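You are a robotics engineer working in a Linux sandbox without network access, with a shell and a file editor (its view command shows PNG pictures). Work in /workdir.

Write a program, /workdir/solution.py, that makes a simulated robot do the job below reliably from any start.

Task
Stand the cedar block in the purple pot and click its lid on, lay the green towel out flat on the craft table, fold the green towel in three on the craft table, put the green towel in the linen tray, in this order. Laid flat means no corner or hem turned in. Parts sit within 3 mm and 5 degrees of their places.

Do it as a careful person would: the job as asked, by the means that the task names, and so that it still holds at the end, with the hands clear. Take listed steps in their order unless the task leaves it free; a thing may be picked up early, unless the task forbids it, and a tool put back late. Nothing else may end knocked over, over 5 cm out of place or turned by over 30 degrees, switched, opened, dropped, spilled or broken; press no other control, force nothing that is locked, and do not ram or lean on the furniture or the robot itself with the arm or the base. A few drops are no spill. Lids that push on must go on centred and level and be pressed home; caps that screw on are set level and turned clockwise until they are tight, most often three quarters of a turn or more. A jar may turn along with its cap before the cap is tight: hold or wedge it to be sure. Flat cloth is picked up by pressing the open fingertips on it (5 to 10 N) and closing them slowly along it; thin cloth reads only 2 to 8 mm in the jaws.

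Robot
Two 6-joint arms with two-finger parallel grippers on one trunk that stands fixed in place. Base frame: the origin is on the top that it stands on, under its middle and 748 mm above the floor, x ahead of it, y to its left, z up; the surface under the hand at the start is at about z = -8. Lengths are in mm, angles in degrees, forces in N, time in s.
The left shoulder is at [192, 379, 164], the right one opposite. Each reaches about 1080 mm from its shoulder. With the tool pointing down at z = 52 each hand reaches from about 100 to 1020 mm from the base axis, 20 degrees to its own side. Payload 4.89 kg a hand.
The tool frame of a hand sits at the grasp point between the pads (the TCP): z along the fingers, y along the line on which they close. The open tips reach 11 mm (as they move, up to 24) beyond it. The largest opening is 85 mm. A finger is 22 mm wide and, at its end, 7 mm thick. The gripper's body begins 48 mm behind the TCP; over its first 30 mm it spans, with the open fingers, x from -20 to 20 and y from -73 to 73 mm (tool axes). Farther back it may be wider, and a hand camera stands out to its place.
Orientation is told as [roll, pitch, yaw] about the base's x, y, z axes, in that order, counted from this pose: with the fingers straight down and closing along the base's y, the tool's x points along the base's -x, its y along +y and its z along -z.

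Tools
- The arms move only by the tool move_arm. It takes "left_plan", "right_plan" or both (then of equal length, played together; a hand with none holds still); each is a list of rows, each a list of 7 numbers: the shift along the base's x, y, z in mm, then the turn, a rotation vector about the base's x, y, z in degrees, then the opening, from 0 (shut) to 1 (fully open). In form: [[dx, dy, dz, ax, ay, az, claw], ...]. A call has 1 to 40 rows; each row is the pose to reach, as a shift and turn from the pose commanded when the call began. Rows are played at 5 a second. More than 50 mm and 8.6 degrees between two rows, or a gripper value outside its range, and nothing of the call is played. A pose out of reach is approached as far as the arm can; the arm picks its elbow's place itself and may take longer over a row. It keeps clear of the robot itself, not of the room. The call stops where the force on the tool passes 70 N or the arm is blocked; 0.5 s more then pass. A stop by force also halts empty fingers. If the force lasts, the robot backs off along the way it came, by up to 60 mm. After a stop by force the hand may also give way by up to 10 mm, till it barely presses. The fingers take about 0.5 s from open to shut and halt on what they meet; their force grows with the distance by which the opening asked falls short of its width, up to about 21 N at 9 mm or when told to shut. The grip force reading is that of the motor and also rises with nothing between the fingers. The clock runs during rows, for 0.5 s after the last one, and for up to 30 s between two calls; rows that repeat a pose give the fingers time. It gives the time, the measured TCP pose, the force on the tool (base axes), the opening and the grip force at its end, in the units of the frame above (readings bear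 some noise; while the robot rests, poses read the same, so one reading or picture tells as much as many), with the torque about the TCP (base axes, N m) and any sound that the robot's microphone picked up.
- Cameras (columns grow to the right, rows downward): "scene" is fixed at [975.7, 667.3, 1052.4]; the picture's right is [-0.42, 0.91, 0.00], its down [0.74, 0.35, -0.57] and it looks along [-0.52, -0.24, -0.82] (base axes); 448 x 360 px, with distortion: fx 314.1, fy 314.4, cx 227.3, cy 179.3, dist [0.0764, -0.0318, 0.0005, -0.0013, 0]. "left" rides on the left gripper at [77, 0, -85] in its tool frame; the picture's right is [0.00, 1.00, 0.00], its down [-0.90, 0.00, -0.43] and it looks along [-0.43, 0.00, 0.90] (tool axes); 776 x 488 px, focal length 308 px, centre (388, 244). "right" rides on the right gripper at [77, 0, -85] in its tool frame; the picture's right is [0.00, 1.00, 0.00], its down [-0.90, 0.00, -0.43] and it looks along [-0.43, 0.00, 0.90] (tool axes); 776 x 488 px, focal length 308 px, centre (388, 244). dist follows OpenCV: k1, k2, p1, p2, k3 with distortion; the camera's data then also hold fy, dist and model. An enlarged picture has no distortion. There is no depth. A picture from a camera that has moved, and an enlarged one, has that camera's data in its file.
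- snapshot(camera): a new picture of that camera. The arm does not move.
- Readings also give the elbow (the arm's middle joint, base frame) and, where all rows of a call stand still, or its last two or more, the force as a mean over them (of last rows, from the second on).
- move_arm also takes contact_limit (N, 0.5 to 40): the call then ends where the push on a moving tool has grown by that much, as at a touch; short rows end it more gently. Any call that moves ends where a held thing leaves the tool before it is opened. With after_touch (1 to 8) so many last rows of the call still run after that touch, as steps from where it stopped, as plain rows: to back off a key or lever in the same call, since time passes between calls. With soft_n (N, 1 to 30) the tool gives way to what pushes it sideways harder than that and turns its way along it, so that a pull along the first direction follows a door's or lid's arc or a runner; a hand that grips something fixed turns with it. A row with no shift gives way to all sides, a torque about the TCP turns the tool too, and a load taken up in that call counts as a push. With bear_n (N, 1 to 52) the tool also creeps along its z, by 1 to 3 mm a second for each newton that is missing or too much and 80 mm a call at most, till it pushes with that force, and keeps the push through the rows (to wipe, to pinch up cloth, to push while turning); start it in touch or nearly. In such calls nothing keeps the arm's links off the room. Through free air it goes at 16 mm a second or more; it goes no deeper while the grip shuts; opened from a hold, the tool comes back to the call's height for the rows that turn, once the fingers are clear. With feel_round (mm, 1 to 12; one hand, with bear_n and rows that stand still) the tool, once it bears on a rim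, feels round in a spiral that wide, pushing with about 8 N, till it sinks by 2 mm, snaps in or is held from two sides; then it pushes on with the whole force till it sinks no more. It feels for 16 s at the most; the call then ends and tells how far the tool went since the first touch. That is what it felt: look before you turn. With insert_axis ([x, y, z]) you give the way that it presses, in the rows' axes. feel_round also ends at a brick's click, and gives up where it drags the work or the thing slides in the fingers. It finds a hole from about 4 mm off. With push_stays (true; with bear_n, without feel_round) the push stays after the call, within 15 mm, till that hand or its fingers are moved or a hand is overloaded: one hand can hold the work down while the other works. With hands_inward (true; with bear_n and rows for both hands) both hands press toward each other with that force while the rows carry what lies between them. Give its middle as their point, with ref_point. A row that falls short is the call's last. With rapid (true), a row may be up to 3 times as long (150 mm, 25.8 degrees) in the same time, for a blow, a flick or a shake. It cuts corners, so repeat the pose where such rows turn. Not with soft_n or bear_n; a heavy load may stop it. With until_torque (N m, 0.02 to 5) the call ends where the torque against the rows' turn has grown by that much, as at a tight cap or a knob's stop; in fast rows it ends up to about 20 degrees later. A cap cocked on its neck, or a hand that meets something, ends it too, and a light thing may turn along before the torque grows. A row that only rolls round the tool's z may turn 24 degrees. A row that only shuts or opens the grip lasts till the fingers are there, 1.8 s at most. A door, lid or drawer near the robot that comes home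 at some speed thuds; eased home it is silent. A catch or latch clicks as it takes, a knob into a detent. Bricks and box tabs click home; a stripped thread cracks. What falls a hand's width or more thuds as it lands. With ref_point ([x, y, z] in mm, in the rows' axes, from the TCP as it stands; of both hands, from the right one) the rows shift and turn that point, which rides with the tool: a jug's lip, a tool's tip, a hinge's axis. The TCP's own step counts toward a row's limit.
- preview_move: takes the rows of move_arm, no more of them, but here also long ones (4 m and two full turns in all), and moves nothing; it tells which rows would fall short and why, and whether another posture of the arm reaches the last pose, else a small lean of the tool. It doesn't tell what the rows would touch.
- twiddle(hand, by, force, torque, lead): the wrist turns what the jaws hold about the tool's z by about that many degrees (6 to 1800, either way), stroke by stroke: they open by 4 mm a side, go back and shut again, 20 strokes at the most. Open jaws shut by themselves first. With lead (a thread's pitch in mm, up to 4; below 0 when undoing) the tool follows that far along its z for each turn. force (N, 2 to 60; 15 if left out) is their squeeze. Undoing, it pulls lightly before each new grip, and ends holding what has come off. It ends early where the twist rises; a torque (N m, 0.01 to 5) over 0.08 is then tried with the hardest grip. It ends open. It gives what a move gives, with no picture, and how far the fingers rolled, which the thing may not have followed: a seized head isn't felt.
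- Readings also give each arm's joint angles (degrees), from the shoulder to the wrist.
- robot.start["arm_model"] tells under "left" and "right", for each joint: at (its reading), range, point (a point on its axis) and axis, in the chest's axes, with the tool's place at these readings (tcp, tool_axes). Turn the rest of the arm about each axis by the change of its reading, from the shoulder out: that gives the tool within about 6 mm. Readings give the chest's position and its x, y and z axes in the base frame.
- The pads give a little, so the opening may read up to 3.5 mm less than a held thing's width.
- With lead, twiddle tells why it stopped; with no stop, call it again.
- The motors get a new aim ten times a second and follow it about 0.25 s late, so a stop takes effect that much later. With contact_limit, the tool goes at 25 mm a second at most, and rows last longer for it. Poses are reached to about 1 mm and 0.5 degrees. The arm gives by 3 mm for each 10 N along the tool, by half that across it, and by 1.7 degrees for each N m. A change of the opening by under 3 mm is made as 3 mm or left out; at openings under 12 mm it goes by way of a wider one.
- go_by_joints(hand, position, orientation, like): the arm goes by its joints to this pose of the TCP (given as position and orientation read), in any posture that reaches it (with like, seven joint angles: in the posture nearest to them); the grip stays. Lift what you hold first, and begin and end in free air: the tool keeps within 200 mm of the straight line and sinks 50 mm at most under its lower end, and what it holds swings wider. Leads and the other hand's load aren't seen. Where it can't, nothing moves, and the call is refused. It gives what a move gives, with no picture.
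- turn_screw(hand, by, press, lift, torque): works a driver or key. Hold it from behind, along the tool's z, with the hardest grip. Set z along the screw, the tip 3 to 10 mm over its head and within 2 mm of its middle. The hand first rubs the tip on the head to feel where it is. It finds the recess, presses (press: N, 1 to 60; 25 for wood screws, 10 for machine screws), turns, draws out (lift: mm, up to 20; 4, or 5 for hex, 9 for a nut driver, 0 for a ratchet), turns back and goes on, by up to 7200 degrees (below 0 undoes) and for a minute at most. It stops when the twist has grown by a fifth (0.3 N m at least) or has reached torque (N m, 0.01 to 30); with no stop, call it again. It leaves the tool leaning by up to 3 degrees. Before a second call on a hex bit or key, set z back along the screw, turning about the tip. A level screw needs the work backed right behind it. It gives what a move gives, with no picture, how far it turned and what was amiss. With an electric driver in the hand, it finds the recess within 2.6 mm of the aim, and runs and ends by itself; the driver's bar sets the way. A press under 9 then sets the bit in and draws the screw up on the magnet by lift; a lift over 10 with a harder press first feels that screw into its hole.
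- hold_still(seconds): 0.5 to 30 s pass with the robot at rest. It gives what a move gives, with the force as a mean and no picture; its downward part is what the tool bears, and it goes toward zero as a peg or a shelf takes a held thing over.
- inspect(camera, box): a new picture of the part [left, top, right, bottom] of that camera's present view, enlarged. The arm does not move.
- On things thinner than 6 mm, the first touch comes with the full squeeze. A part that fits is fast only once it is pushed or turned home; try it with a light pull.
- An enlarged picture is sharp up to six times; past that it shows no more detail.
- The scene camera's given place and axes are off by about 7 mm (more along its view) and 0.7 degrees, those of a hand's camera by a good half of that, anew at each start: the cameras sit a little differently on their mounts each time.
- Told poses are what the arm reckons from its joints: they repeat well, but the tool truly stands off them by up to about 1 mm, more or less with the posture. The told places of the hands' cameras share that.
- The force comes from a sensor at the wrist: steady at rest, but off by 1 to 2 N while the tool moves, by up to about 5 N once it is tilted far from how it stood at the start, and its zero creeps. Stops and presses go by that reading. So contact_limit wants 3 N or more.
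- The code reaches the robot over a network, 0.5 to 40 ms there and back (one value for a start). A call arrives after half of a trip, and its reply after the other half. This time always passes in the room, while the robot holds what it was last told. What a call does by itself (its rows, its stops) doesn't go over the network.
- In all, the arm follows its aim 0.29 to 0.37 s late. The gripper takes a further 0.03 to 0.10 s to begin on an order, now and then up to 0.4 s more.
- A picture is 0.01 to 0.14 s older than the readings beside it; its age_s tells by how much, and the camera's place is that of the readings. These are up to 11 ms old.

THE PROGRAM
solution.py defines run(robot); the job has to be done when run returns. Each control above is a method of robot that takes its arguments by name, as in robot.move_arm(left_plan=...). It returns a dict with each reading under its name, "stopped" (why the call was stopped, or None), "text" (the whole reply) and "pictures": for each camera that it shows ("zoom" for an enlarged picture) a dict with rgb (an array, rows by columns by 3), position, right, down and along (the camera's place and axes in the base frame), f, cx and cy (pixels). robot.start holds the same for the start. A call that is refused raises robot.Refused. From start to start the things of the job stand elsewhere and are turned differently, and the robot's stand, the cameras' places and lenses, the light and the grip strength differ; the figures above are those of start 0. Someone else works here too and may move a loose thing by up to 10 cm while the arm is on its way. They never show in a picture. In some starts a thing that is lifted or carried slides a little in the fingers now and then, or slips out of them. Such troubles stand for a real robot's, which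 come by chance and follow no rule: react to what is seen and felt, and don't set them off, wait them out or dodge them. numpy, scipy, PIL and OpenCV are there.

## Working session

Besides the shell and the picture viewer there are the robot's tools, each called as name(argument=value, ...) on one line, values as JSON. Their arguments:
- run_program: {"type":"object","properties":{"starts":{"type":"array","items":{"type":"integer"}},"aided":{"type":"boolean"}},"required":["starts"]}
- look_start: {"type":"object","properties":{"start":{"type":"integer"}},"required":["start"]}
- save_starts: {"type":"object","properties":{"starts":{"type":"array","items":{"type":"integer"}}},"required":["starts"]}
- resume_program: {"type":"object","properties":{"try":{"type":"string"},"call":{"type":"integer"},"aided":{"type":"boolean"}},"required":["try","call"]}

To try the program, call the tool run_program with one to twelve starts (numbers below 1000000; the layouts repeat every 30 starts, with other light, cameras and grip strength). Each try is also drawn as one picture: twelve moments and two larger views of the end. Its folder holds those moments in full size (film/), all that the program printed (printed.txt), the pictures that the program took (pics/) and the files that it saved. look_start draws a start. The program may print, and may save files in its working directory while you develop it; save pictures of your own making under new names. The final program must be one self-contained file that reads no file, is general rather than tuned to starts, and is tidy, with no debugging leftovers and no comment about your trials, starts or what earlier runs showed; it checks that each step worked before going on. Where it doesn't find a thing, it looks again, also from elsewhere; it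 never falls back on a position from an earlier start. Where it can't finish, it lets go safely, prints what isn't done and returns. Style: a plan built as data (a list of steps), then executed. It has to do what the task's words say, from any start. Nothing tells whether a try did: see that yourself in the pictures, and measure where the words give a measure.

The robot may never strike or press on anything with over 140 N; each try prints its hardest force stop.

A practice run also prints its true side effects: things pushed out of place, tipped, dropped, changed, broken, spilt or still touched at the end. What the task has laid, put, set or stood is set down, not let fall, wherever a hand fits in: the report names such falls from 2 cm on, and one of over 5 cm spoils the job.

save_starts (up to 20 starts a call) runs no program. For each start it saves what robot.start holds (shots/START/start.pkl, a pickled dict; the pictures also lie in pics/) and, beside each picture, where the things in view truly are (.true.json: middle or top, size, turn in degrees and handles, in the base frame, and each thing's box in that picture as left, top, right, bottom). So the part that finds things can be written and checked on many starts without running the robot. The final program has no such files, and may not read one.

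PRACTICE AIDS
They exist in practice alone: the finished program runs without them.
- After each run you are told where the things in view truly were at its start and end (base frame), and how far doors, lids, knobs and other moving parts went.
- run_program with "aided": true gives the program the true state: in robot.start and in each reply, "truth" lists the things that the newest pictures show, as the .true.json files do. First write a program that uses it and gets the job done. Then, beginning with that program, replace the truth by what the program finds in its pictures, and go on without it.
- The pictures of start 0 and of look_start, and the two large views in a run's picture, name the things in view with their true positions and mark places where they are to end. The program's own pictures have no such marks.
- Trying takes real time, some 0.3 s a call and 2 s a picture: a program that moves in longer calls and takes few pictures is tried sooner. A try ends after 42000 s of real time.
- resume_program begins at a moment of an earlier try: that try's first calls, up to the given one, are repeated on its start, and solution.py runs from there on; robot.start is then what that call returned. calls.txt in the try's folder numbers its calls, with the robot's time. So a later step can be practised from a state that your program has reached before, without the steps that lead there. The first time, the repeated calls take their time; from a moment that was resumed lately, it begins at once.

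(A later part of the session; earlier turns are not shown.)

```bash
cd /workdir && wc -l src/* dev/*.py && cat src/s1_core.py src/s4_arms.py
```

```text
   196 src/s1_core.py
   204 src/s2_parts.py
   134 src/s3_cloth.py
   175 src/s4_arms.py
    82 src/s5_scene.py
   253 src/s6_pot.py
   437 src/s7_towel.py
    48 src/s9_plan.py
   121 dev/base.py
     4 dev/ed.py
    47 dev/harness.py
    20 dev/lib.py
    18 dev/mont.py
    21 dev/p1.py
    23 dev/p2.py
    28 dev/p3.py
    19 dev/p4.py
    24 dev/p5.py
     8 dev/p6.py
    25 dev/p7.py
    46 dev/p8.py
   262 dev/s7_old.py
    20 dev/t1.py
    23 dev/t2.py
    12 dev/t3.py
    15 dev/t4.py
    18 dev/tv.py
     2 dev/x.py
    32 dev/y.py
    27 dev/z.py
  2344 total
"""Pots the cedar block, clicks the lid on, then flattens, folds and stows the towel.

Lengths are in mm, angles in degrees, forces in N, places in the robot's base frame.
"""
import math
from collections import namedtuple
from functools import cached_property

import cv2
import numpy as np
from scipy.optimize import least_squares
from scipy.spatial.transform import Rotation

HANDS = ('left', 'right')
OTHER = {'left': 'right', 'right': 'left'}
SIDE = {'left': 1, 'right': -1}
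FINGERS_DOWN = np.diag([-1.0, 1.0, -1.0])
UP = np.array([0.0, 0.0, 1.0])
FULL_OPENING = 85.0
TIP_REACH = 24.0            # the shut fingertips stand this far beyond the TCP
FINGER_HALF_WIDTH = 11.0
CAMERA_IN_TOOL = np.array([77.0, 0.0, -85.0])
CAMERA_SLANT = 25.5
FINGER_SHADOW = np.array([(0, 190), (85, 190), (85, 32), (185, 32), (245, 110), (400, 130), (400, 260), (0, 260)])
WOOD_COLOUR = np.array([170, 124, 86], np.float32)


class Trouble(Exception):
    """A step did not come off; the plan may try it again."""


class Slipped(Trouble):
    """What a hand held has left its fingers."""


# ---------------------------------------------------------------- geometry

def unit(v):
    v = np.asarray(v, float)
    return v / max(np.linalg.norm(v), 1e-9)


def gap(a, b):
    """Distance between two points as seen from above."""
    return float(np.linalg.norm(np.asarray(a, float)[:2] - np.asarray(b, float)[:2]))


def bearing(v):
    return math.degrees(math.atan2(v[1], v[0]))


def heading(angle):
    return np.array([math.cos(math.radians(angle)), math.sin(math.radians(angle))])


def left_of(v):
    return np.array([-v[1], v[0]])


def nearest(angle, reference, period=360):
    """The angle, shifted by whole periods, that lies closest to the reference."""
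    return (angle - reference + period / 2) % period - period / 2 + reference


def at(xy, z):
    return np.array([xy[0], xy[1], z], float)


def tool_axes(yaw, *leans):
    """Fingers down at this yaw; each lean (direction, angle) tips the tool's top that way."""
    axes = Rotation.from_euler('z', yaw, degrees=True).as_matrix() @ FINGERS_DOWN
    for toward, angle in leans:
        axes = Rotation.from_rotvec(angle * at(left_of(unit(toward[:2])), 0), degrees=True).as_matrix() @ axes
    return axes


def turn_between(old, new):
    return Rotation.from_matrix(new @ old.T).as_rotvec(degrees=True)


class Box(namedtuple('Box', 'centre along length width')):
    """A rectangle on the table."""

    @classmethod
    def around(cls, points):
        """The smallest rectangle that holds the points; its long way points away from the robot."""
        centre, sides, angle = cv2.minAreaRect(np.float32(points))
        return cls(np.array(centre), heading(nearest(angle + 90 * (sides[1] > sides[0]), 0, 180)), max(sides), min(sides))

    @property
    def across(self):
        return left_of(self.along)

    def place(self, ahead, leftward=0.0):
        return self.centre + np.multiply.outer(ahead, self.along) + np.multiply.outer(leftward, self.across)

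    def local(self, points):
        return (np.asarray(points)[..., :2] - self.centre) @ np.column_stack([self.along, self.across])

    def holds(self, points, margin=0.0):
        return np.all(np.abs(self.local(points)) < np.array([self.length, self.width]) / 2 + margin, axis=-1)

    def corners(self):
        return self.place(np.array([1, 1, -1, -1]) * self.length / 2, np.array([-1, 1, 1, -1]) * self.width / 2)

    def rim(self):
        corners = self.corners()
        return np.vstack([np.linspace(a, b, 20, endpoint=False) for a, b in zip(corners, np.roll(corners, 1, 0))])


Pose = namedtuple('Pose', 'tcp axes opening', defaults=(None, None, None))


def tips_at(point, axes, opening=None):
    """The pose with the middle of the shut fingertips over a point and their lowest edge at its height."""
    return Pose(point + UP * FINGER_HALF_WIDTH * abs(axes[2, 0]) - TIP_REACH * axes[:, 2], axes, opening)


def camera_at(point, yaw, slant=CAMERA_SLANT):
    """The pose that puts a hand's camera at a point; at the full slant it looks straight down."""
    axes = tool_axes(yaw, (heading(yaw), slant))
    return Pose(point - axes @ CAMERA_IN_TOOL, axes, FULL_OPENING)


# ---------------------------------------------------------------- pictures

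def balanced(rgb):
    """The picture with brightness and colour cast evened out, going by the table's wood."""
    rgb = np.asarray(rgb, np.float32)
    sample = rgb[:int(0.6 * len(rgb)):4, ::4].reshape(-1, 3)
    red, green, blue = sample.T
    wood = sample[(red > 1.1 * green) & (green > 1.12 * blue) & (green < 2.2 * blue) & (red > 70)]
    return rgb * (WOOD_COLOUR / np.median(wood, 0)) if len(wood) > 0.05 * len(sample) else rgb


class View:
    """A picture with its camera, set right by the error found for that camera's mount."""

    def __init__(self, picture, mount):
        told = np.column_stack([picture[name] for name in ('right', 'down', 'along')])
        self.picture = picture
        self.origin = np.asarray(picture['position']) + told @ mount[:3]
        self.axes = told @ Rotation.from_rotvec(mount[3:], degrees=True).as_matrix()
        self.focal = picture['f']
        self.centre = np.array([picture['cx'], picture['cy']]) - 0.5

    @cached_property
    def rgb(self):
        return balanced(self.picture['rgb'])

    def pixel(self, points):
        local = (np.asarray(points, float) - self.origin) @ self.axes
        return self.centre + self.focal * local[..., :2] / np.maximum(local[..., 2:], 1.0)

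    def on_level(self, pixels, z):
        flat = (np.asarray(pixels, float) - self.centre) / self.focal
        rays = np.concatenate([flat, np.ones_like(flat[..., :1])], -1) @ self.axes.T
        return self.origin + rays * (z - self.origin[2]) / rays[..., 2:]

    def from_above(self, grid, z, layer=None):
        """The picture, or a layer of its size, as laid on a level plane; zero where it does not reach."""
        pixels = np.clip(self.pixel(grid.points(z)), -9, 9999).astype(np.float32)
        source = self.rgb if layer is None else np.asarray(layer, np.float32)
        return cv2.remap(source, pixels[..., 0], pixels[..., 1], cv2.INTER_LINEAR)

    def visible(self, grid, z):
        """The cells of a level plane that the picture shows past the wide open fingers."""
        clear = np.ones(self.rgb.shape[:2], np.uint8)
        for side in (1, -1):
            cv2.fillPoly(clear, [np.int32(FINGER_SHADOW * (side, 1) + self.centre)], 0)
        return self.from_above(grid, z, clear) > 0.99


class Grid:
    """A level raster: rows run along x, columns along y."""

    def __init__(self, low, high, cell):
        self.low = np.asarray(low, float)[:2]
        self.cell = cell
        self.shape = tuple(np.round((np.asarray(high, float)[:2] - self.low) / cell).astype(int) + 1)

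    def points(self, z):
        rows, columns = np.indices(self.shape)
        return np.dstack([self.low[0] + rows * self.cell, self.low[1] + columns * self.cell, np.full(self.shape, z)])

    def place(self, column_row):
        return self.low + self.cell * np.asarray(column_row, float)[..., ::-1]

    def cell_of(self, points):
        return np.round((np.asarray(points, float)[..., :2] - self.low) / self.cell).astype(np.int32)[..., ::-1]

    def read(self, layer, points):
        columns, rows = np.moveaxis(self.cell_of(points), -1, 0)
        return layer[np.clip(rows, 0, self.shape[0] - 1), np.clip(columns, 0, self.shape[1] - 1)]


# ---------------------------------------------------------------- moving the arms

class Arms:
    """Moves the hands through poses in the base frame and keeps the latest readings."""

    WRIST_OFFSET = 127.0
    WRIST_LINK = 100.0
    WRIST_TO_TCP = 242.0
    ARM_LENGTH = 795.0
    NEAREST_WRIST = ((240, 400), (272, 230))      # heights of the wrist, and its least distance from the arm's foot
    ROWS_PER_CALL = 40

    def __init__(self, robot):
        self.robot = robot
        self.reading = robot.start
        self.base = {hand: np.array(robot.start['arm_model'][hand]['point'][0][:2]) for hand in HANDS}
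        self.asked = {hand: min(self.opening(hand), FULL_OPENING) for hand in HANDS}
        self.mount = {hand: np.zeros(6) for hand in HANDS}
        self.sounds = []

    def tcp(self, hand):
        return np.array(self.reading[hand + '_position'], float)

    def axes(self, hand):
        return Rotation.from_euler('xyz', self.reading[hand + '_orientation'], degrees=True).as_matrix() @ FINGERS_DOWN

    def tips(self, hand):
        return self.tcp(hand) - tips_at(np.zeros(3), self.axes(hand)).tcp

    def opening(self, hand):
        return self.reading[hand + '_opening']

    def force(self, hand):
        return np.array(self.reading[hand + '_contact_force'], float)

    def easy_yaw(self, hand, point):
        """The yaw at which the wrist stands in the middle of its range over this point."""
        out = np.asarray(point)[:2] - self.base[hand]
        return bearing(out) + SIDE[hand] * math.degrees(math.asin(min(1, self.WRIST_OFFSET / np.linalg.norm(out))))

    def yaw_and_tilt(self, hand, tcp, axes):
        """An orientation as a yaw within the wrist's range, followed by a tilt (a rotation vector)."""
        back = -axes[:, 2]
        tilt = unit(np.cross(UP, back)) * math.degrees(math.acos(min(1.0, back[2])))
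        upright = Rotation.from_rotvec(-tilt, degrees=True).as_matrix() @ axes
        easy = self.easy_yaw(hand, tcp - self.WRIST_TO_TCP * axes[:, 2])
        return nearest(bearing(-upright[:, 0]), easy), tilt

    def reaching(self, hand, tips, axes, opening=None):
        """The pose for these fingertips, leaned toward the arm's foot or away from it as its reach calls for."""
        shoulder = at(self.base[hand], self.reading['chest position'][2])

        def wrist_of(pose):
            return pose.tcp - self.WRIST_TO_TCP * pose.axes[:, 2]

        def too_near(pose):
            wrist = wrist_of(pose)
            return gap(wrist, shoulder) < np.interp(wrist[2], *self.NEAREST_WRIST)

        def too_far(pose):
            wrist = wrist_of(pose)
            normal = at(heading(self.easy_yaw(hand, wrist) + 90), 0)
            arm = wrist + self.WRIST_LINK * unit(np.cross(normal, pose.axes[:, 2])) - shoulder
            return np.linalg.norm(np.cross(arm, normal)) > self.ARM_LENGTH

        pose = tips_at(tips, axes, opening)
        sideways = axes[:, 0] * np.sign(axes[:2, 0] @ (wrist_of(pose) - shoulder)[:2])    # keeps both fingertips level
        amiss, toward = (too_near, sideways) if too_near(pose) else (too_far, shoulder - tips)
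        for lean in range(2, 60, 2):
            if amiss(pose):
                pose = tips_at(tips, tool_axes(0, (toward, lean)) @ FINGERS_DOWN @ axes, opening)
        return pose

    def _track(self, ways, step, turn):
        """Poses from the present ones through the ways, never farther apart than step and turn."""
        def numbers(hand, pose):
            yaw, tilt = self.yaw_and_tilt(hand, pose.tcp, pose.axes)
            return np.array([*pose.tcp, *tilt[:2], yaw, pose.opening], float)

        def pose_of(v):
            return Pose(v[:3], Rotation.from_rotvec(at(v[3:5], 0), degrees=True).as_matrix() @ tool_axes(v[5]), v[6])

        hands = [hand for hand in HANDS if any(hand in way for way in ways)]
        now = {hand: Pose(self.tcp(hand), self.axes(hand), self.asked[hand]) for hand in hands}
        track = []
        for way in ways:
            goal = {hand: Pose(*(old if new is None else new for old, new in zip(now[hand], way.get(hand, Pose()))))
                    for hand in hands}
            spans = {hand: (numbers(hand, now[hand]), numbers(hand, goal[hand])) for hand in hands}
            count = math.ceil(max(max(np.linalg.norm(b[:3] - a[:3]) / step,
                                      (np.linalg.norm(b[3:5] - a[3:5]) + abs(b[5] - a[5])) / turn, 1)
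                                  for a, b in spans.values()))
            track += [{hand: pose_of(a + (b - a) * i / count) for hand, (a, b) in spans.items()}
                      for i in range(1, count + 1)]
            now = goal
        return track

    def _plans(self, track):
        return {hand + '_plan': [[*map(float, poses[hand].tcp - self.tcp(hand)),
                                  *map(float, turn_between(self.axes(hand), poses[hand].axes)),
                                  float(np.clip(poses[hand].opening / FULL_OPENING, 0, 1))] for poses in track]
                for hand in track[0]}

    def can_reach(self, *ways):
        try:
            reply = self.robot.preview_move(**self._plans(self._track(ways, 250.0, 45.0)))
        except self.robot.Refused:
            return False
        return 'every row is in reach' in reply['text']

    def move(self, *ways, step=45.0, turn=7.5, rest=0, **options):
        """Goes through the ways, each a {hand: Pose}. Tells whether a touch that was asked for ended it."""
        track = self._track(ways, step, turn)
        track += track[-1:] * rest
        for first in range(0, len(track), self.ROWS_PER_CALL):
            piece = track[first:first + self.ROWS_PER_CALL]
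            try:
                self.reading = self.robot.move_arm(**self._plans(piece), **options)
            except self.robot.Refused as refusal:
                raise Trouble(f'a move was refused: {refusal}') from refusal
            self.asked.update({hand: pose.opening for hand, pose in piece[-1].items()})
            if self.reading.get('heard'):
                self.sounds.append(str(self.reading['heard']))
            why = self.reading['stopped']
            if why and 'left the tool' in why:
                raise Slipped('what was held slipped from the fingers')
            if why and 'contact_limit' in options:
                return True
            if why:
                raise Trouble(why)
            short = max(np.linalg.norm(self.tcp(hand) - pose.tcp) for hand, pose in piece[-1].items())
            if 'out of reach' in self.reading['text'] and short > 5:
                raise Trouble('a pose was out of reach')
        return False

    def sink(self, hand, pose, spare=0.0, limit=4):
        """Goes gently down to a pose and gives the height left at a touch. An early touch is felt twice."""
        left = math.inf
        for _ in range(4):
            touched = self.move({hand: pose}, step=limit * 0.6, contact_limit=limit)
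            before, left = left, self.tcp(hand)[2] - pose.tcp[2]
            if not touched or left < spare or before - left < 1:
                break
        return left

    def raised(self, hand, point, height):
        """A point lifted to a height at least; near the end of the arm's reach it is also drawn in."""
        rise = max(0.0, height - point[2])
        out = point[:2] - self.base[hand]
        return at(point[:2] - unit(out) * np.clip(np.linalg.norm(out) - 840, 0, 0.4 * rise), point[2] + rise)

    def route(self, goals, height):
        """Ways that lead up to a safe height of the TCP, across and down to the goals."""
        return ({hand: Pose(self.raised(hand, self.tcp(hand), height)) for hand in goals},
                {hand: pose._replace(tcp=self.raised(hand, pose.tcp, height)) for hand, pose in goals.items()},
                goals)

    def back_off(self, hand, height):
        """Lifts a hand clear, by a slanting way if the robot itself bars the straight one."""
        for aside in ((0, 0), (60, 0), (40, -60 * SIDE[hand]), (0, 60 * SIDE[hand])):
            way = {hand: Pose(self.raised(hand, self.tcp(hand), height) + at(aside, 0))}
            if self.can_reach(way):
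                return self.move(way, step=20)
        raise Trouble('the hand could not be lifted clear')

    def shift(self, hand, by, opening=None, **options):
        return self.move({hand: Pose(self.tcp(hand) + by, None, opening)}, **options)

    def set_opening(self, hand, opening):
        self.move({hand: Pose(opening=opening)}, rest=1)

    def look(self, hand):
        return View(self.robot.snapshot(camera=hand)['pictures'][hand], self.mount[hand])
```

```bash
cd /workdir && cat src/s7_towel.py
```

```text
# ---------------------------------------------------------------- handling cloth

DIAGONAL = math.hypot(TOWEL_LENGTH, TOWEL_WIDTH)
CLOTH = 5.0                 # the height of one layer
HELD_OPENING = 1.7          # the jaws read at least this with cloth between them
FINGER_ROOM = 26.0
CLOTH_GRID = Grid((60, -720), (860, 620), 1.5)
Bite = namedtuple('Bite', 'place inward')       # the inner finger stays at the place, the other slides up to it


def trailing_curve(count=9):
    """Shares of a hanging cloth's length, forward and up from its lower end, that lay it down under a light pull."""
    return [((1 - up ** 1.3) ** (1 / 1.3), up) for up in np.cos(np.linspace(0, math.pi / 2, count)).clip(0)]


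class ClothHands:
    """Looks at the towel, pinches, carries and releases it. Heights are those of the fingertips above the table."""

    def __init__(self, arms, bench):
        self.arms, self.bench = arms, bench
        self.lane = None
        self.outline = None     # as last seen, until the towel is touched again
        self.twist = {}         # for each hand, its yaw less the bearing in which the cloth leaves its fingers

    def choose_lane(self):
        self.bench.park('right')
        self.bench.survey()
        self.lane = self.bench.lane()
        log('lane', self.lane, 'tray', self.bench.tray)

    def spot(self, hand, x, aside=0.0):
        """A place along the lane. Near the robot a hand keeps out of the other arm's way."""
        place = self.lane.place((x - self.lane.centre[0]) / self.lane.along[0])
        return np.array([x, SIDE[hand] * max(SIDE[hand] * (place[1] + aside), min(-40, 260 - x))])

    def stand_aside(self, hand):
        pose = Pose(at(self.lane.place(20, SIDE[hand] * 480), 380), tool_axes(-SIDE[hand] * 45), FULL_OPENING)
        if np.linalg.norm(self.arms.tcp(hand) - pose.tcp) > 10:
            self.arms.move(*self.arms.route({hand: pose}, self.bench.table + SAFE_HEIGHT))

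    def view_of(self, hand, place, height, yaws, slants=(10, 0, -12, -24)):
        """A picture with a place in the middle of what the fingers leave clear."""
        arms, table = self.arms, self.bench.table
        for slant in slants:
            high, behind = height * heading(10 - slant)
            for yaw in yaws:
                pose = camera_at(at(place[:2] - behind * heading(yaw), table + high), yaw, slant)
                ways = arms.route({hand: pose}, table + SAFE_HEIGHT)
                if arms.can_reach(*ways):
                    arms.move(*ways, rest=1)
                    return arms.look(hand)
                log('view: unreachable', hand, place, yaw, slant)
        raise Trouble('the camera could not be brought over the towel')

    def towel_in(self, views, floor=0.0):
        return find_towel(views, CLOTH_GRID, self.bench.table + floor + CLOTH, self.bench.top)

    def find(self, place=None, floor=0.0):
        """The towel's outline, wherever it lies. Both hands are empty."""
        if self.outline is None:
            self.stand_aside('left')
            place, views = self.lane.centre if place is None else place, []
            for yaws in ((90, 45), (90, 45), (0, 45)):
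                views.insert(0, self.view_of('right', place, 510, yaws))
                outline, whole = self.towel_in(views, floor)
                if outline is None:
                    self.bench.survey()
                    self.stand_aside('left')
                    outline, whole = self.towel_in(self.bench.views.values(), floor)
                if outline is None:
                    raise Trouble('the towel was not found')
                if whole:
                    break
                place = outline.centre
            self.outline = outline
            truth(); log('outline', len(views), outline.box, [(c.place, c.angle) for c in outline.corners])
        return self.outline

    def corner_near(self, hand, place, merit):
        """Looks down on a place and gives the corner of the towel that scores best there, if any scores above zero."""
        for height, yaws in ((320, (70, 30, 110)), (420, (30, 110, 70))):
            view = self.view_of(hand, place, height, [-SIDE[hand] * yaw for yaw in yaws], (-2, -14, -26))
            outline, _ = self.towel_in([view])
            hidden = grown(~view.visible(CLOTH_GRID, self.bench.table + CLOTH), 10)
            corners = [c for c in outline.corners if not CLOTH_GRID.read(hidden, c.place)] if outline else []
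            if corners and max(map(merit, corners)) > 0:
                corner = max(corners, key=merit)
                log('corner', hand, corner.place, bearing(corner.inward), corner.angle); truth()
                return corner
        return None

    def pose(self, hand, place, height, trail, lean=0.0, opening=None, drag=None):
        """A pose with the cloth leaving the fingers along `trail`, and the tool's top leaning the way it drags."""
        axes = tool_axes(bearing(trail) + self.twist[hand], (-trail if drag is None else drag, lean))
        return self.arms.reaching(hand, at(place, self.bench.table + height), axes, opening)

    def face(self, hand, trail):
        """Chooses which finger is the inner one, so that the hand's camera ends up on its own side."""
        self.twist[hand] = nearest(bearing(trail) + 90, -SIDE[hand] * 70, 180) - bearing(trail)

    def room_for(self, bite, opening=48.0):
        """How far the open fingers keep from other things, the table's edge and the robot."""
        fingers = np.array([bite.place, bite.place - (opening + 4) * bite.inward])
        if not self.bench.top.holds(fingers[0], -25) or fingers[:, 0].mean() < NEAREST_WORK - 5:
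            return 0.0
        return float(TABLE_GRID.read(self.bench.free, fingers).min())

    def pinch(self, bites, opening=48.0, floor=0.0, push=7, lean=4.0):
        """Presses the open fingertips on the cloth and closes them along it. With no floor given, it is felt for."""
        arms = self.arms

        def poses(height):
            return {hand: self.pose(hand, place - inward * opening / 2, (floor or 0) + height, inward, lean, opening)
                    for hand, (place, inward) in bites.items()}

        arms.move(*arms.route(poses(75), self.bench.table + 140))
        self.outline = None
        if floor is None:
            for hand, pose in poses(2).items():
                arms.sink(hand, pose, 6, limit=push + 3)
        else:
            arms.move(poses(14), poses(6), poses(2), step=25)
        start = {hand: arms.tcp(hand) for hand in bites}
        arms.move(*({hand: Pose(start[hand] + at(bite.inward * (opening - jaws) / 2, 0), None, jaws)
                     for hand, bite in bites.items()}
                    for jaws in (opening, opening, *np.linspace(opening, 0, round(opening / 5) + 1), 0)), bear_n=push)
        log('pinch', {hand: (arms.opening(hand), arms.tips(hand)) for hand in bites})
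        if any(arms.opening(hand) < HELD_OPENING for hand in bites):
            raise Trouble('the fingers did not catch the towel')

    def holds(self, hand):
        return self.arms.asked[hand] < 1 < self.arms.opening(hand)

    def carry(self, *ways, step=25.0, **options):
        touched = self.arms.move(*ways, step=step, **options)
        if not all(self.holds(hand) for way in ways for hand in way):
            raise Slipped('the towel slipped from the fingers')
        return touched

    def stretch(self, poses_at, least, most):
        """Draws the hands apart until the cloth between them is taut. Gives their distance."""
        span = 0.0
        for _ in range(3):
            touched = self.carry(poses_at(most), step=5, contact_limit=3)
            before, span = span, gap(self.arms.tips('left'), self.arms.tips('right'))
            log('stretch', touched, span)
            if not touched or span > least or span - before < 8:
                break
        return span

    def release(self, trails, opening=36.0, iron=0.0):
        """Opens the jaws with the inner finger at rest, strokes outward over the hem, and lifts off."""
        arms = self.arms
        start = {hand: (arms.tips(hand), arms.axes(hand)) for hand in trails}

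        def poses(out, up):
            return {hand: arms.reaching(hand, tips + at(-out * trails[hand], up), axes, opening)
                    for hand, (tips, axes) in start.items()}

        arms.move(poses(opening / 2, 0), step=opening / 6, rest=1)
        arms.move(poses(opening / 2 + iron, 0), poses(opening / 2 + iron, 30), poses(opening / 2, 90), step=15)

    def trail_out(self, holder, high, low, past_edge):
        """Lets the towel hang from one hand and trails it along the lane to the table's edge. Gives the way it went."""
        edge = self.bench.top.place(self.bench.top.length / 2)[0]
        near, far = self.spot(OTHER[holder], 175), self.spot(holder, min(edge + past_edge, 750))
        out = unit(far - near)

        def pose(place, height):
            return {holder: self.pose(holder, place, height, -out)}

        self.carry(pose(near + 170 * out, high - 60), pose(near + 80 * out, high + 10), pose(near, high), rest=2)
        self.carry(pose(near + 170 * out, high - 70), pose(far, low))
        return out

    def put_down(self):
        """After a mishap: frees the empty hands, and lays down in the lane what is still held."""
        arms, table = self.arms, self.bench.table
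        self.outline = None
        held = [hand for hand in HANDS if self.holds(hand) and arms.tips(hand)[2] > table + 45]
        for hand in HANDS:
            if hand not in held[:1] and arms.asked[hand] < FULL_OPENING:
                arms.set_opening(hand, max(arms.asked[hand], 30))
                arms.back_off(hand, table + 140)
        for hand in held[:1]:
            self.stand_aside(OTHER[hand])
            self.release({hand: -self.trail_out(hand, 530, 10, -70)}, iron=15)


# ---------------------------------------------------------------- laying out, folding and stowing the towel

FLAT_LENGTH, FLAT_WIDTH = 494.0, 292.0      # between the rounded corners of the towel as it lies
HEM_INSET = 35.0
FOLD_GAP = 18.0                             # the first flap stops this far short of the second crease


class Folder(ClothHands):
    """The steps of the work on the towel."""

    def __init__(self, arms, bench):
        super().__init__(arms, bench)
        self.last_way = 1       # the end of the lane, far (1) or near (-1), at which the towel was last held

    def take_first_corner(self, outline):
        """Lifts the towel by the corner that sticks out most, or else by its middle. Gives the hand that holds it."""
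        def bite_at(corner):
            return Bite(corner.place + 40 * corner.inward, corner.inward)

        corners = [corner for corner in outline.corners if self.room_for(bite_at(corner), 56) > FINGER_ROOM]
        if not corners:
            return self.take_middle(outline)
        rough = max(corners, key=lambda c: gap(c.place, outline.centre) - 1.5 * max(0, c.angle - 100))
        hand = 'left' if rough.place[1] > self.spot('left', rough.place[0], -120)[1] else 'right'
        self.stand_aside(OTHER[hand])
        corner = self.corner_near(hand, rough.place, lambda c: 35 - gap(c.place, rough.place))
        if corner is None:
            raise Trouble('the corner is not where it was')
        return self.lift(hand, bite_at(corner), outline.centre)

    def take_middle(self, outline):
        bites = [Bite(outline.centre + share * (point - outline.centre), heading(angle))
                 for point in outline.points[::10] for share in (0.2, 0.45, 0.7) for angle in (0, 90, 180, 270)]
        bite = max(bites, key=lambda b: min(self.room_for(b, 56), 45) + min(outline.depth(b.place - 28 * b.inward), 30))
        hand = 'left' if bite.place[1] > 0 else 'right'
        self.stand_aside(OTHER[hand])
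        return self.lift(hand, bite, outline.centre)

    def lift(self, hand, bite, over):
        self.face(hand, -self.lane.along)
        self.pinch({hand: bite}, 56, floor=None)
        self.carry({hand: self.pose(hand, bite.place + 20 * bite.inward, 110, bite.inward)},
                   {hand: self.pose(hand, (bite.place + 2 * over) / 3, 350, bite.inward)})
        return hand

    def diagonal(self, holder, span, height, aside=0.0):
        """Both hands in line along the lane, the holder being the farther one."""
        helper = OTHER[holder]
        near, far = (self.spot(hand, x, SIDE[holder] * aside) for hand, x in ((helper, 180), (holder, 730)))
        middle, out = (near + far) / 2, unit(far - near)
        return {holder: self.pose(holder, middle + out * span / 2, height, -out),
                helper: self.pose(helper, middle - out * span / 2, height, out)}

    def take_opposite_corner(self, holder):
        """Trails the towel out; the other hand takes its tip and stretches it. Gives the span held."""
        helper = OTHER[holder]
        for high, low in ((570, 260), (420, 70)):
            out = self.trail_out(holder, high, low, 25)
            held = self.arms.tips(holder)[:2]
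            tip = self.corner_near(helper, held - 320 * out, lambda c: (held - c.place) @ out - 215)
            if tip:
                break
            self.stand_aside(helper)
        else:
            raise Trouble("the towel's tip was not seen")
        self.face(helper, out)
        self.pinch({helper: Bite(tip.place + 38 * tip.inward, tip.inward)}, 54)
        self.carry({helper: self.pose(helper, tip.place + 50 * tip.inward, 60, tip.inward)},
                   self.diagonal(holder, min(400, gap(tip.place, held) - 10), 310))
        return self.stretch(lambda span: self.diagonal(holder, span, 310), DIAGONAL - 80, DIAGONAL - 10)

    def take_short_hem(self, holder, span):
        """Lays the towel, held by its diagonal, to one side; the helper changes to the corner next to the holder's."""
        arms, helper, side = self.arms, OTHER[holder], SIDE[holder]
        self.carry(self.diagonal(holder, span - 12, 280, -135), step=20, rest=2)
        self.carry(self.diagonal(holder, span - 12, 225, -110), self.diagonal(holder, span - 12, 35, 95), step=20)
        held = arms.tips(holder)[:2]
        out = unit(held - arms.tips(helper)[:2])
        self.release({helper: out})
        expected = held - 140 * out - side * 225 * left_of(out)
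        corner = self.corner_near(helper, expected, lambda c: 170 - gap(c.place, expected) - 2 * abs(c.angle - 90))
        bite = corner and Bite(corner.place + 36 * corner.inward, corner.inward)
        if not corner or not 170 < gap(corner.place, held) < TOWEL_WIDTH + 10 or self.room_for(bite) < 12:
            raise Trouble('the corner next to the held one was not found')
        self.face(helper, corner.inward)
        self.pinch({helper: bite})

    def lay(self, way, slant, insets, span=None):
        """Lifts the towel, held so far in from a short hem, and trails it along the lane, outward (way 1) or inward."""
        arms, lane = self.arms, self.lane
        trails = self.hem_trails(way, slant)
        hang, end = TOWEL_LENGTH, TOWEL_LENGTH / 2
        lean = 20 if way > 0 else 5

        def hem(ahead, height, tilt=0.0, width=None, laid=0):
            return {hand: self.pose(hand, lane.place(way * (ahead - laid * inset), SIDE[hand] * (width or span) / 2),
                                    height - (1 - laid) * inset, trails[hand], tilt, drag=way * lane.along)
                    for hand, inset in insets.items()}

        self.last_way = way
        here = way * lane.local((arms.tips('left') + arms.tips('right')) / 2)[0]
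        self.carry({hand: Pose(arms.tcp(hand) + 60 * UP) for hand in HANDS})
        self.carry(hem(here - 120, 330, width=span or 215), hem(-120, hang + 45, width=span or 215))
        span = span or self.stretch(lambda width: hem(-120, hang + 45, width=width), 235, TOWEL_WIDTH) - 6
        start = -end - 15
        self.carry(hem(start, hang + 15, lean / 2), step=15, rest=4)
        log('hanging', arms.tips('left'), arms.tips('right')); peek()
        self.carry(hem(start + 55, hang - 22, lean / 2), hem(end - 100, 78, lean, laid=1), hem(end, 7, lean, laid=1), step=20)
        self.release(trails, iron=25)

    def hem_trails(self, way, slant):
        """The ways in which the cloth leaves hands that hold the two corners of a short hem."""
        return {hand: heading(bearing(-way * self.lane.along) + SIDE[hand] * way * slant) for hand in HANDS}

    def lay_from_heap(self, outline):
        holder = self.take_first_corner(outline)
        for _ in range(3):
            span = self.take_opposite_corner(holder)
            if span > DIAGONAL - 80:
                self.take_short_hem(holder, span)
                return self.lay(1, 45, {holder: 34, OTHER[holder]: 24})
            self.carry(self.diagonal(holder, span - 60, 110))
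            self.release({holder: -self.lane.along})
            self.stand_aside(holder)
            holder = OTHER[holder]
        raise Trouble("the towel's diagonal was not found")

    def hem_bites(self, corners, inward):
        """Bites just inside both corners of a short hem."""
        return {hand: Bite(corners[hand] + HEM_INSET * inward + 14 * unit(corners[OTHER[hand]] - corners[hand]), inward)
                for hand in HANDS}

    def lay_by_end(self, outline):
        """Lays the towel anew by the corners of a short hem, if one lies free; by choice not the one last held."""
        choices = {}
        for first, second in outline.ends():
            inward = left_of(unit(second.place - first.place))
            way = 1 if inward @ self.lane.along < 0 else -1
            bites = self.hem_bites(dict(zip(HANDS[::-way], (first.place, second.place))), inward)
            if min(map(self.room_for, bites.values())) > FINGER_ROOM and abs(inward @ self.lane.along) > 0.7:
                choices[way] = bites
        if not choices:
            return False
        way = min(choices, key=lambda way: way == self.last_way)
        for hand in HANDS:
            self.face(hand, -way * self.lane.along)
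        self.pinch(choices[way])
        self.lay(way, 0, dict.fromkeys(HANDS, HEM_INSET), gap(self.arms.tips('left'), self.arms.tips('right')) + 2)
        return True

    def lies_flat(self, outline, leeway):
        """Whether the whole towel shows, on the table, off other things and within the hands' reach."""
        clear = TABLE_GRID.read(self.bench.free, outline.points).min() > 10
        placed = self.bench.top.holds(outline.points, 4).all() and outline.points[:, 0].min() > NEAREST_WORK - 20
        log('flat?', clear, placed)
        return outline.flaw(FLAT_LENGTH, FLAT_WIDTH) < leeway and clear and placed

    def lay_flat(self):
        for attempt in range(7):
            outline = self.find()
            if self.lies_flat(outline, 13 + 1.5 * max(0, attempt - 2)):
                return
            if attempt == 4 or not self.lay_by_end(outline):
                self.lay_from_heap(outline)
        raise Trouble('the towel does not lie flat')

    def fold_over(self, corners, forward, travel, floor):
        """Takes a short hem by its corners and turns it over, so that it comes to lie that far forward."""
        arc, tilt = 95.0, 45.0
        inboard = {hand: unit(corners[OTHER[hand]] - corners[hand]) for hand in HANDS}
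        bites = self.hem_bites(corners, forward)
        run = travel - 2 * HEM_INSET

        def poses(ahead, height, lean=tilt, slack=3.0, opening=None):
            return {hand: self.pose(hand, bite.place + ahead * forward + slack * inboard[hand], height, forward,
                                    lean - 4, opening, drag=forward) for hand, bite in bites.items()}

        for hand in HANDS:
            self.face(hand, forward)
        self.pinch(bites)
        self.last_way = -1 if forward @ self.lane.along > 0 else 1
        self.carry(*(poses(run * (1 - math.cos(math.pi * u)) / 2, arc * math.sin(math.pi * u) + u * (floor + 20),
                           tilt * min(1, 1.5 * u)) for u in np.linspace(0, 1, 13)[1:]))
        self.arms.move(poses(run, floor + 20, opening=25))
        self.arms.move(poses(run + 20, floor + 25, slack=-7), poses(run + 20, floor + 90, slack=-7),
                       poses(run, floor + 130, 4, -7), step=25)

    def hems(self, outline):
        """The corners of the far and the near end, by hand, and the way from the near end to the far one."""
        quad = sorted(outline.quad(), key=lambda corner: corner @ self.lane.along)
        near, far = (dict(zip(HANDS, sorted(end, key=lambda corner: -corner @ self.lane.across)))
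                     for end in (quad[:2], quad[2:]))
        return far, near, (sum(far.values()) - sum(near.values())) / 2

    def fold_far_third(self):
        far, _, out = self.hems(self.find())
        length = np.linalg.norm(out)
        travel = length * 2 / 3 - FOLD_GAP
        self.fold_over(far, -unit(out), travel, CLOTH)
        if self.find().flaw(length - travel / 2, FLAT_WIDTH) > 25:
            raise Trouble('the first fold came out crooked')

    def fold_near_third(self):
        _, near, out = self.hems(self.find())
        self.fold_over(near, unit(out), np.linalg.norm(out) - 15, 3 * CLOTH)
        if self.find(floor=CLOTH).flaw(FLAT_WIDTH, FLAT_LENGTH / 3 + 10) > 25:
            raise Trouble('the second fold came out crooked')

    def locate_tray(self):
        """A fresh look at the tray from above, and a new survey if it is not where it was."""
        bench = self.bench
        for _ in range(3):
            if bench.tray:
                view = self.view_of('right', bench.tray.centre, 480, (90, 45, 0))
                image = view.from_above(TABLE_GRID, bench.table + TRAY_HEIGHT)
                tray = find_tray(image, TABLE_GRID, bench.tray.holds(TABLE_GRID.points(0), 40))
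                if tray and gap(tray.centre, bench.tray.centre) < 25:
                    log('tray', tray)
                    return tray
            bench.survey()
            self.stand_aside('left')
        raise Trouble('the linen tray was not found')

    def stow(self):
        """Takes the folded towel by the middle of an end, lets it hang, and trails it into the tray."""
        hand, box, tray = 'right', self.find().box, self.locate_tray()
        bite = max((Bite(box.centre - way * (box.length / 2 - 42), way) for way in (box.along, -box.along)),
                   key=lambda b: min(self.room_for(b, 62), FINGER_ROOM) + 5 * b.inward[1])

        def on_table(ahead, height):
            return {hand: self.pose(hand, bite.place + ahead * bite.inward, height, bite.inward, 10)}

        def in_tray(ahead, height, lean, opening=None):
            return {hand: self.pose(hand, tray.place(ahead), height, -tray.along, lean, opening)}

        self.twist[hand] = -90
        self.pinch({hand: bite}, 62, CLOTH, push=9, lean=10)
        self.carry(on_table(18, 80), on_table(208, 290), on_table(208, 330), step=20)
        self.carry(in_tray(20, 330, 30), in_tray(-140, 320, 45), step=20, turn=5, rest=2)
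        peek()
        self.carry(in_tray(-130, 265, 45), in_tray(60, 70, 45), in_tray(120, 22, 25), step=15)
        self.arms.move(in_tray(128, 22, 20, 42), in_tray(130, 100, 20), step=25)
        towel = self.find(tray.centre, 3 * CLOTH)
        log('stowed', tray.local(towel.quad()))
        if towel.flaw(FLAT_WIDTH, FLAT_LENGTH / 3 + 10) > 30 or not tray.holds(towel.points, -TRAY_WALL).all():
            raise Trouble('the towel does not lie neatly in the tray')
```

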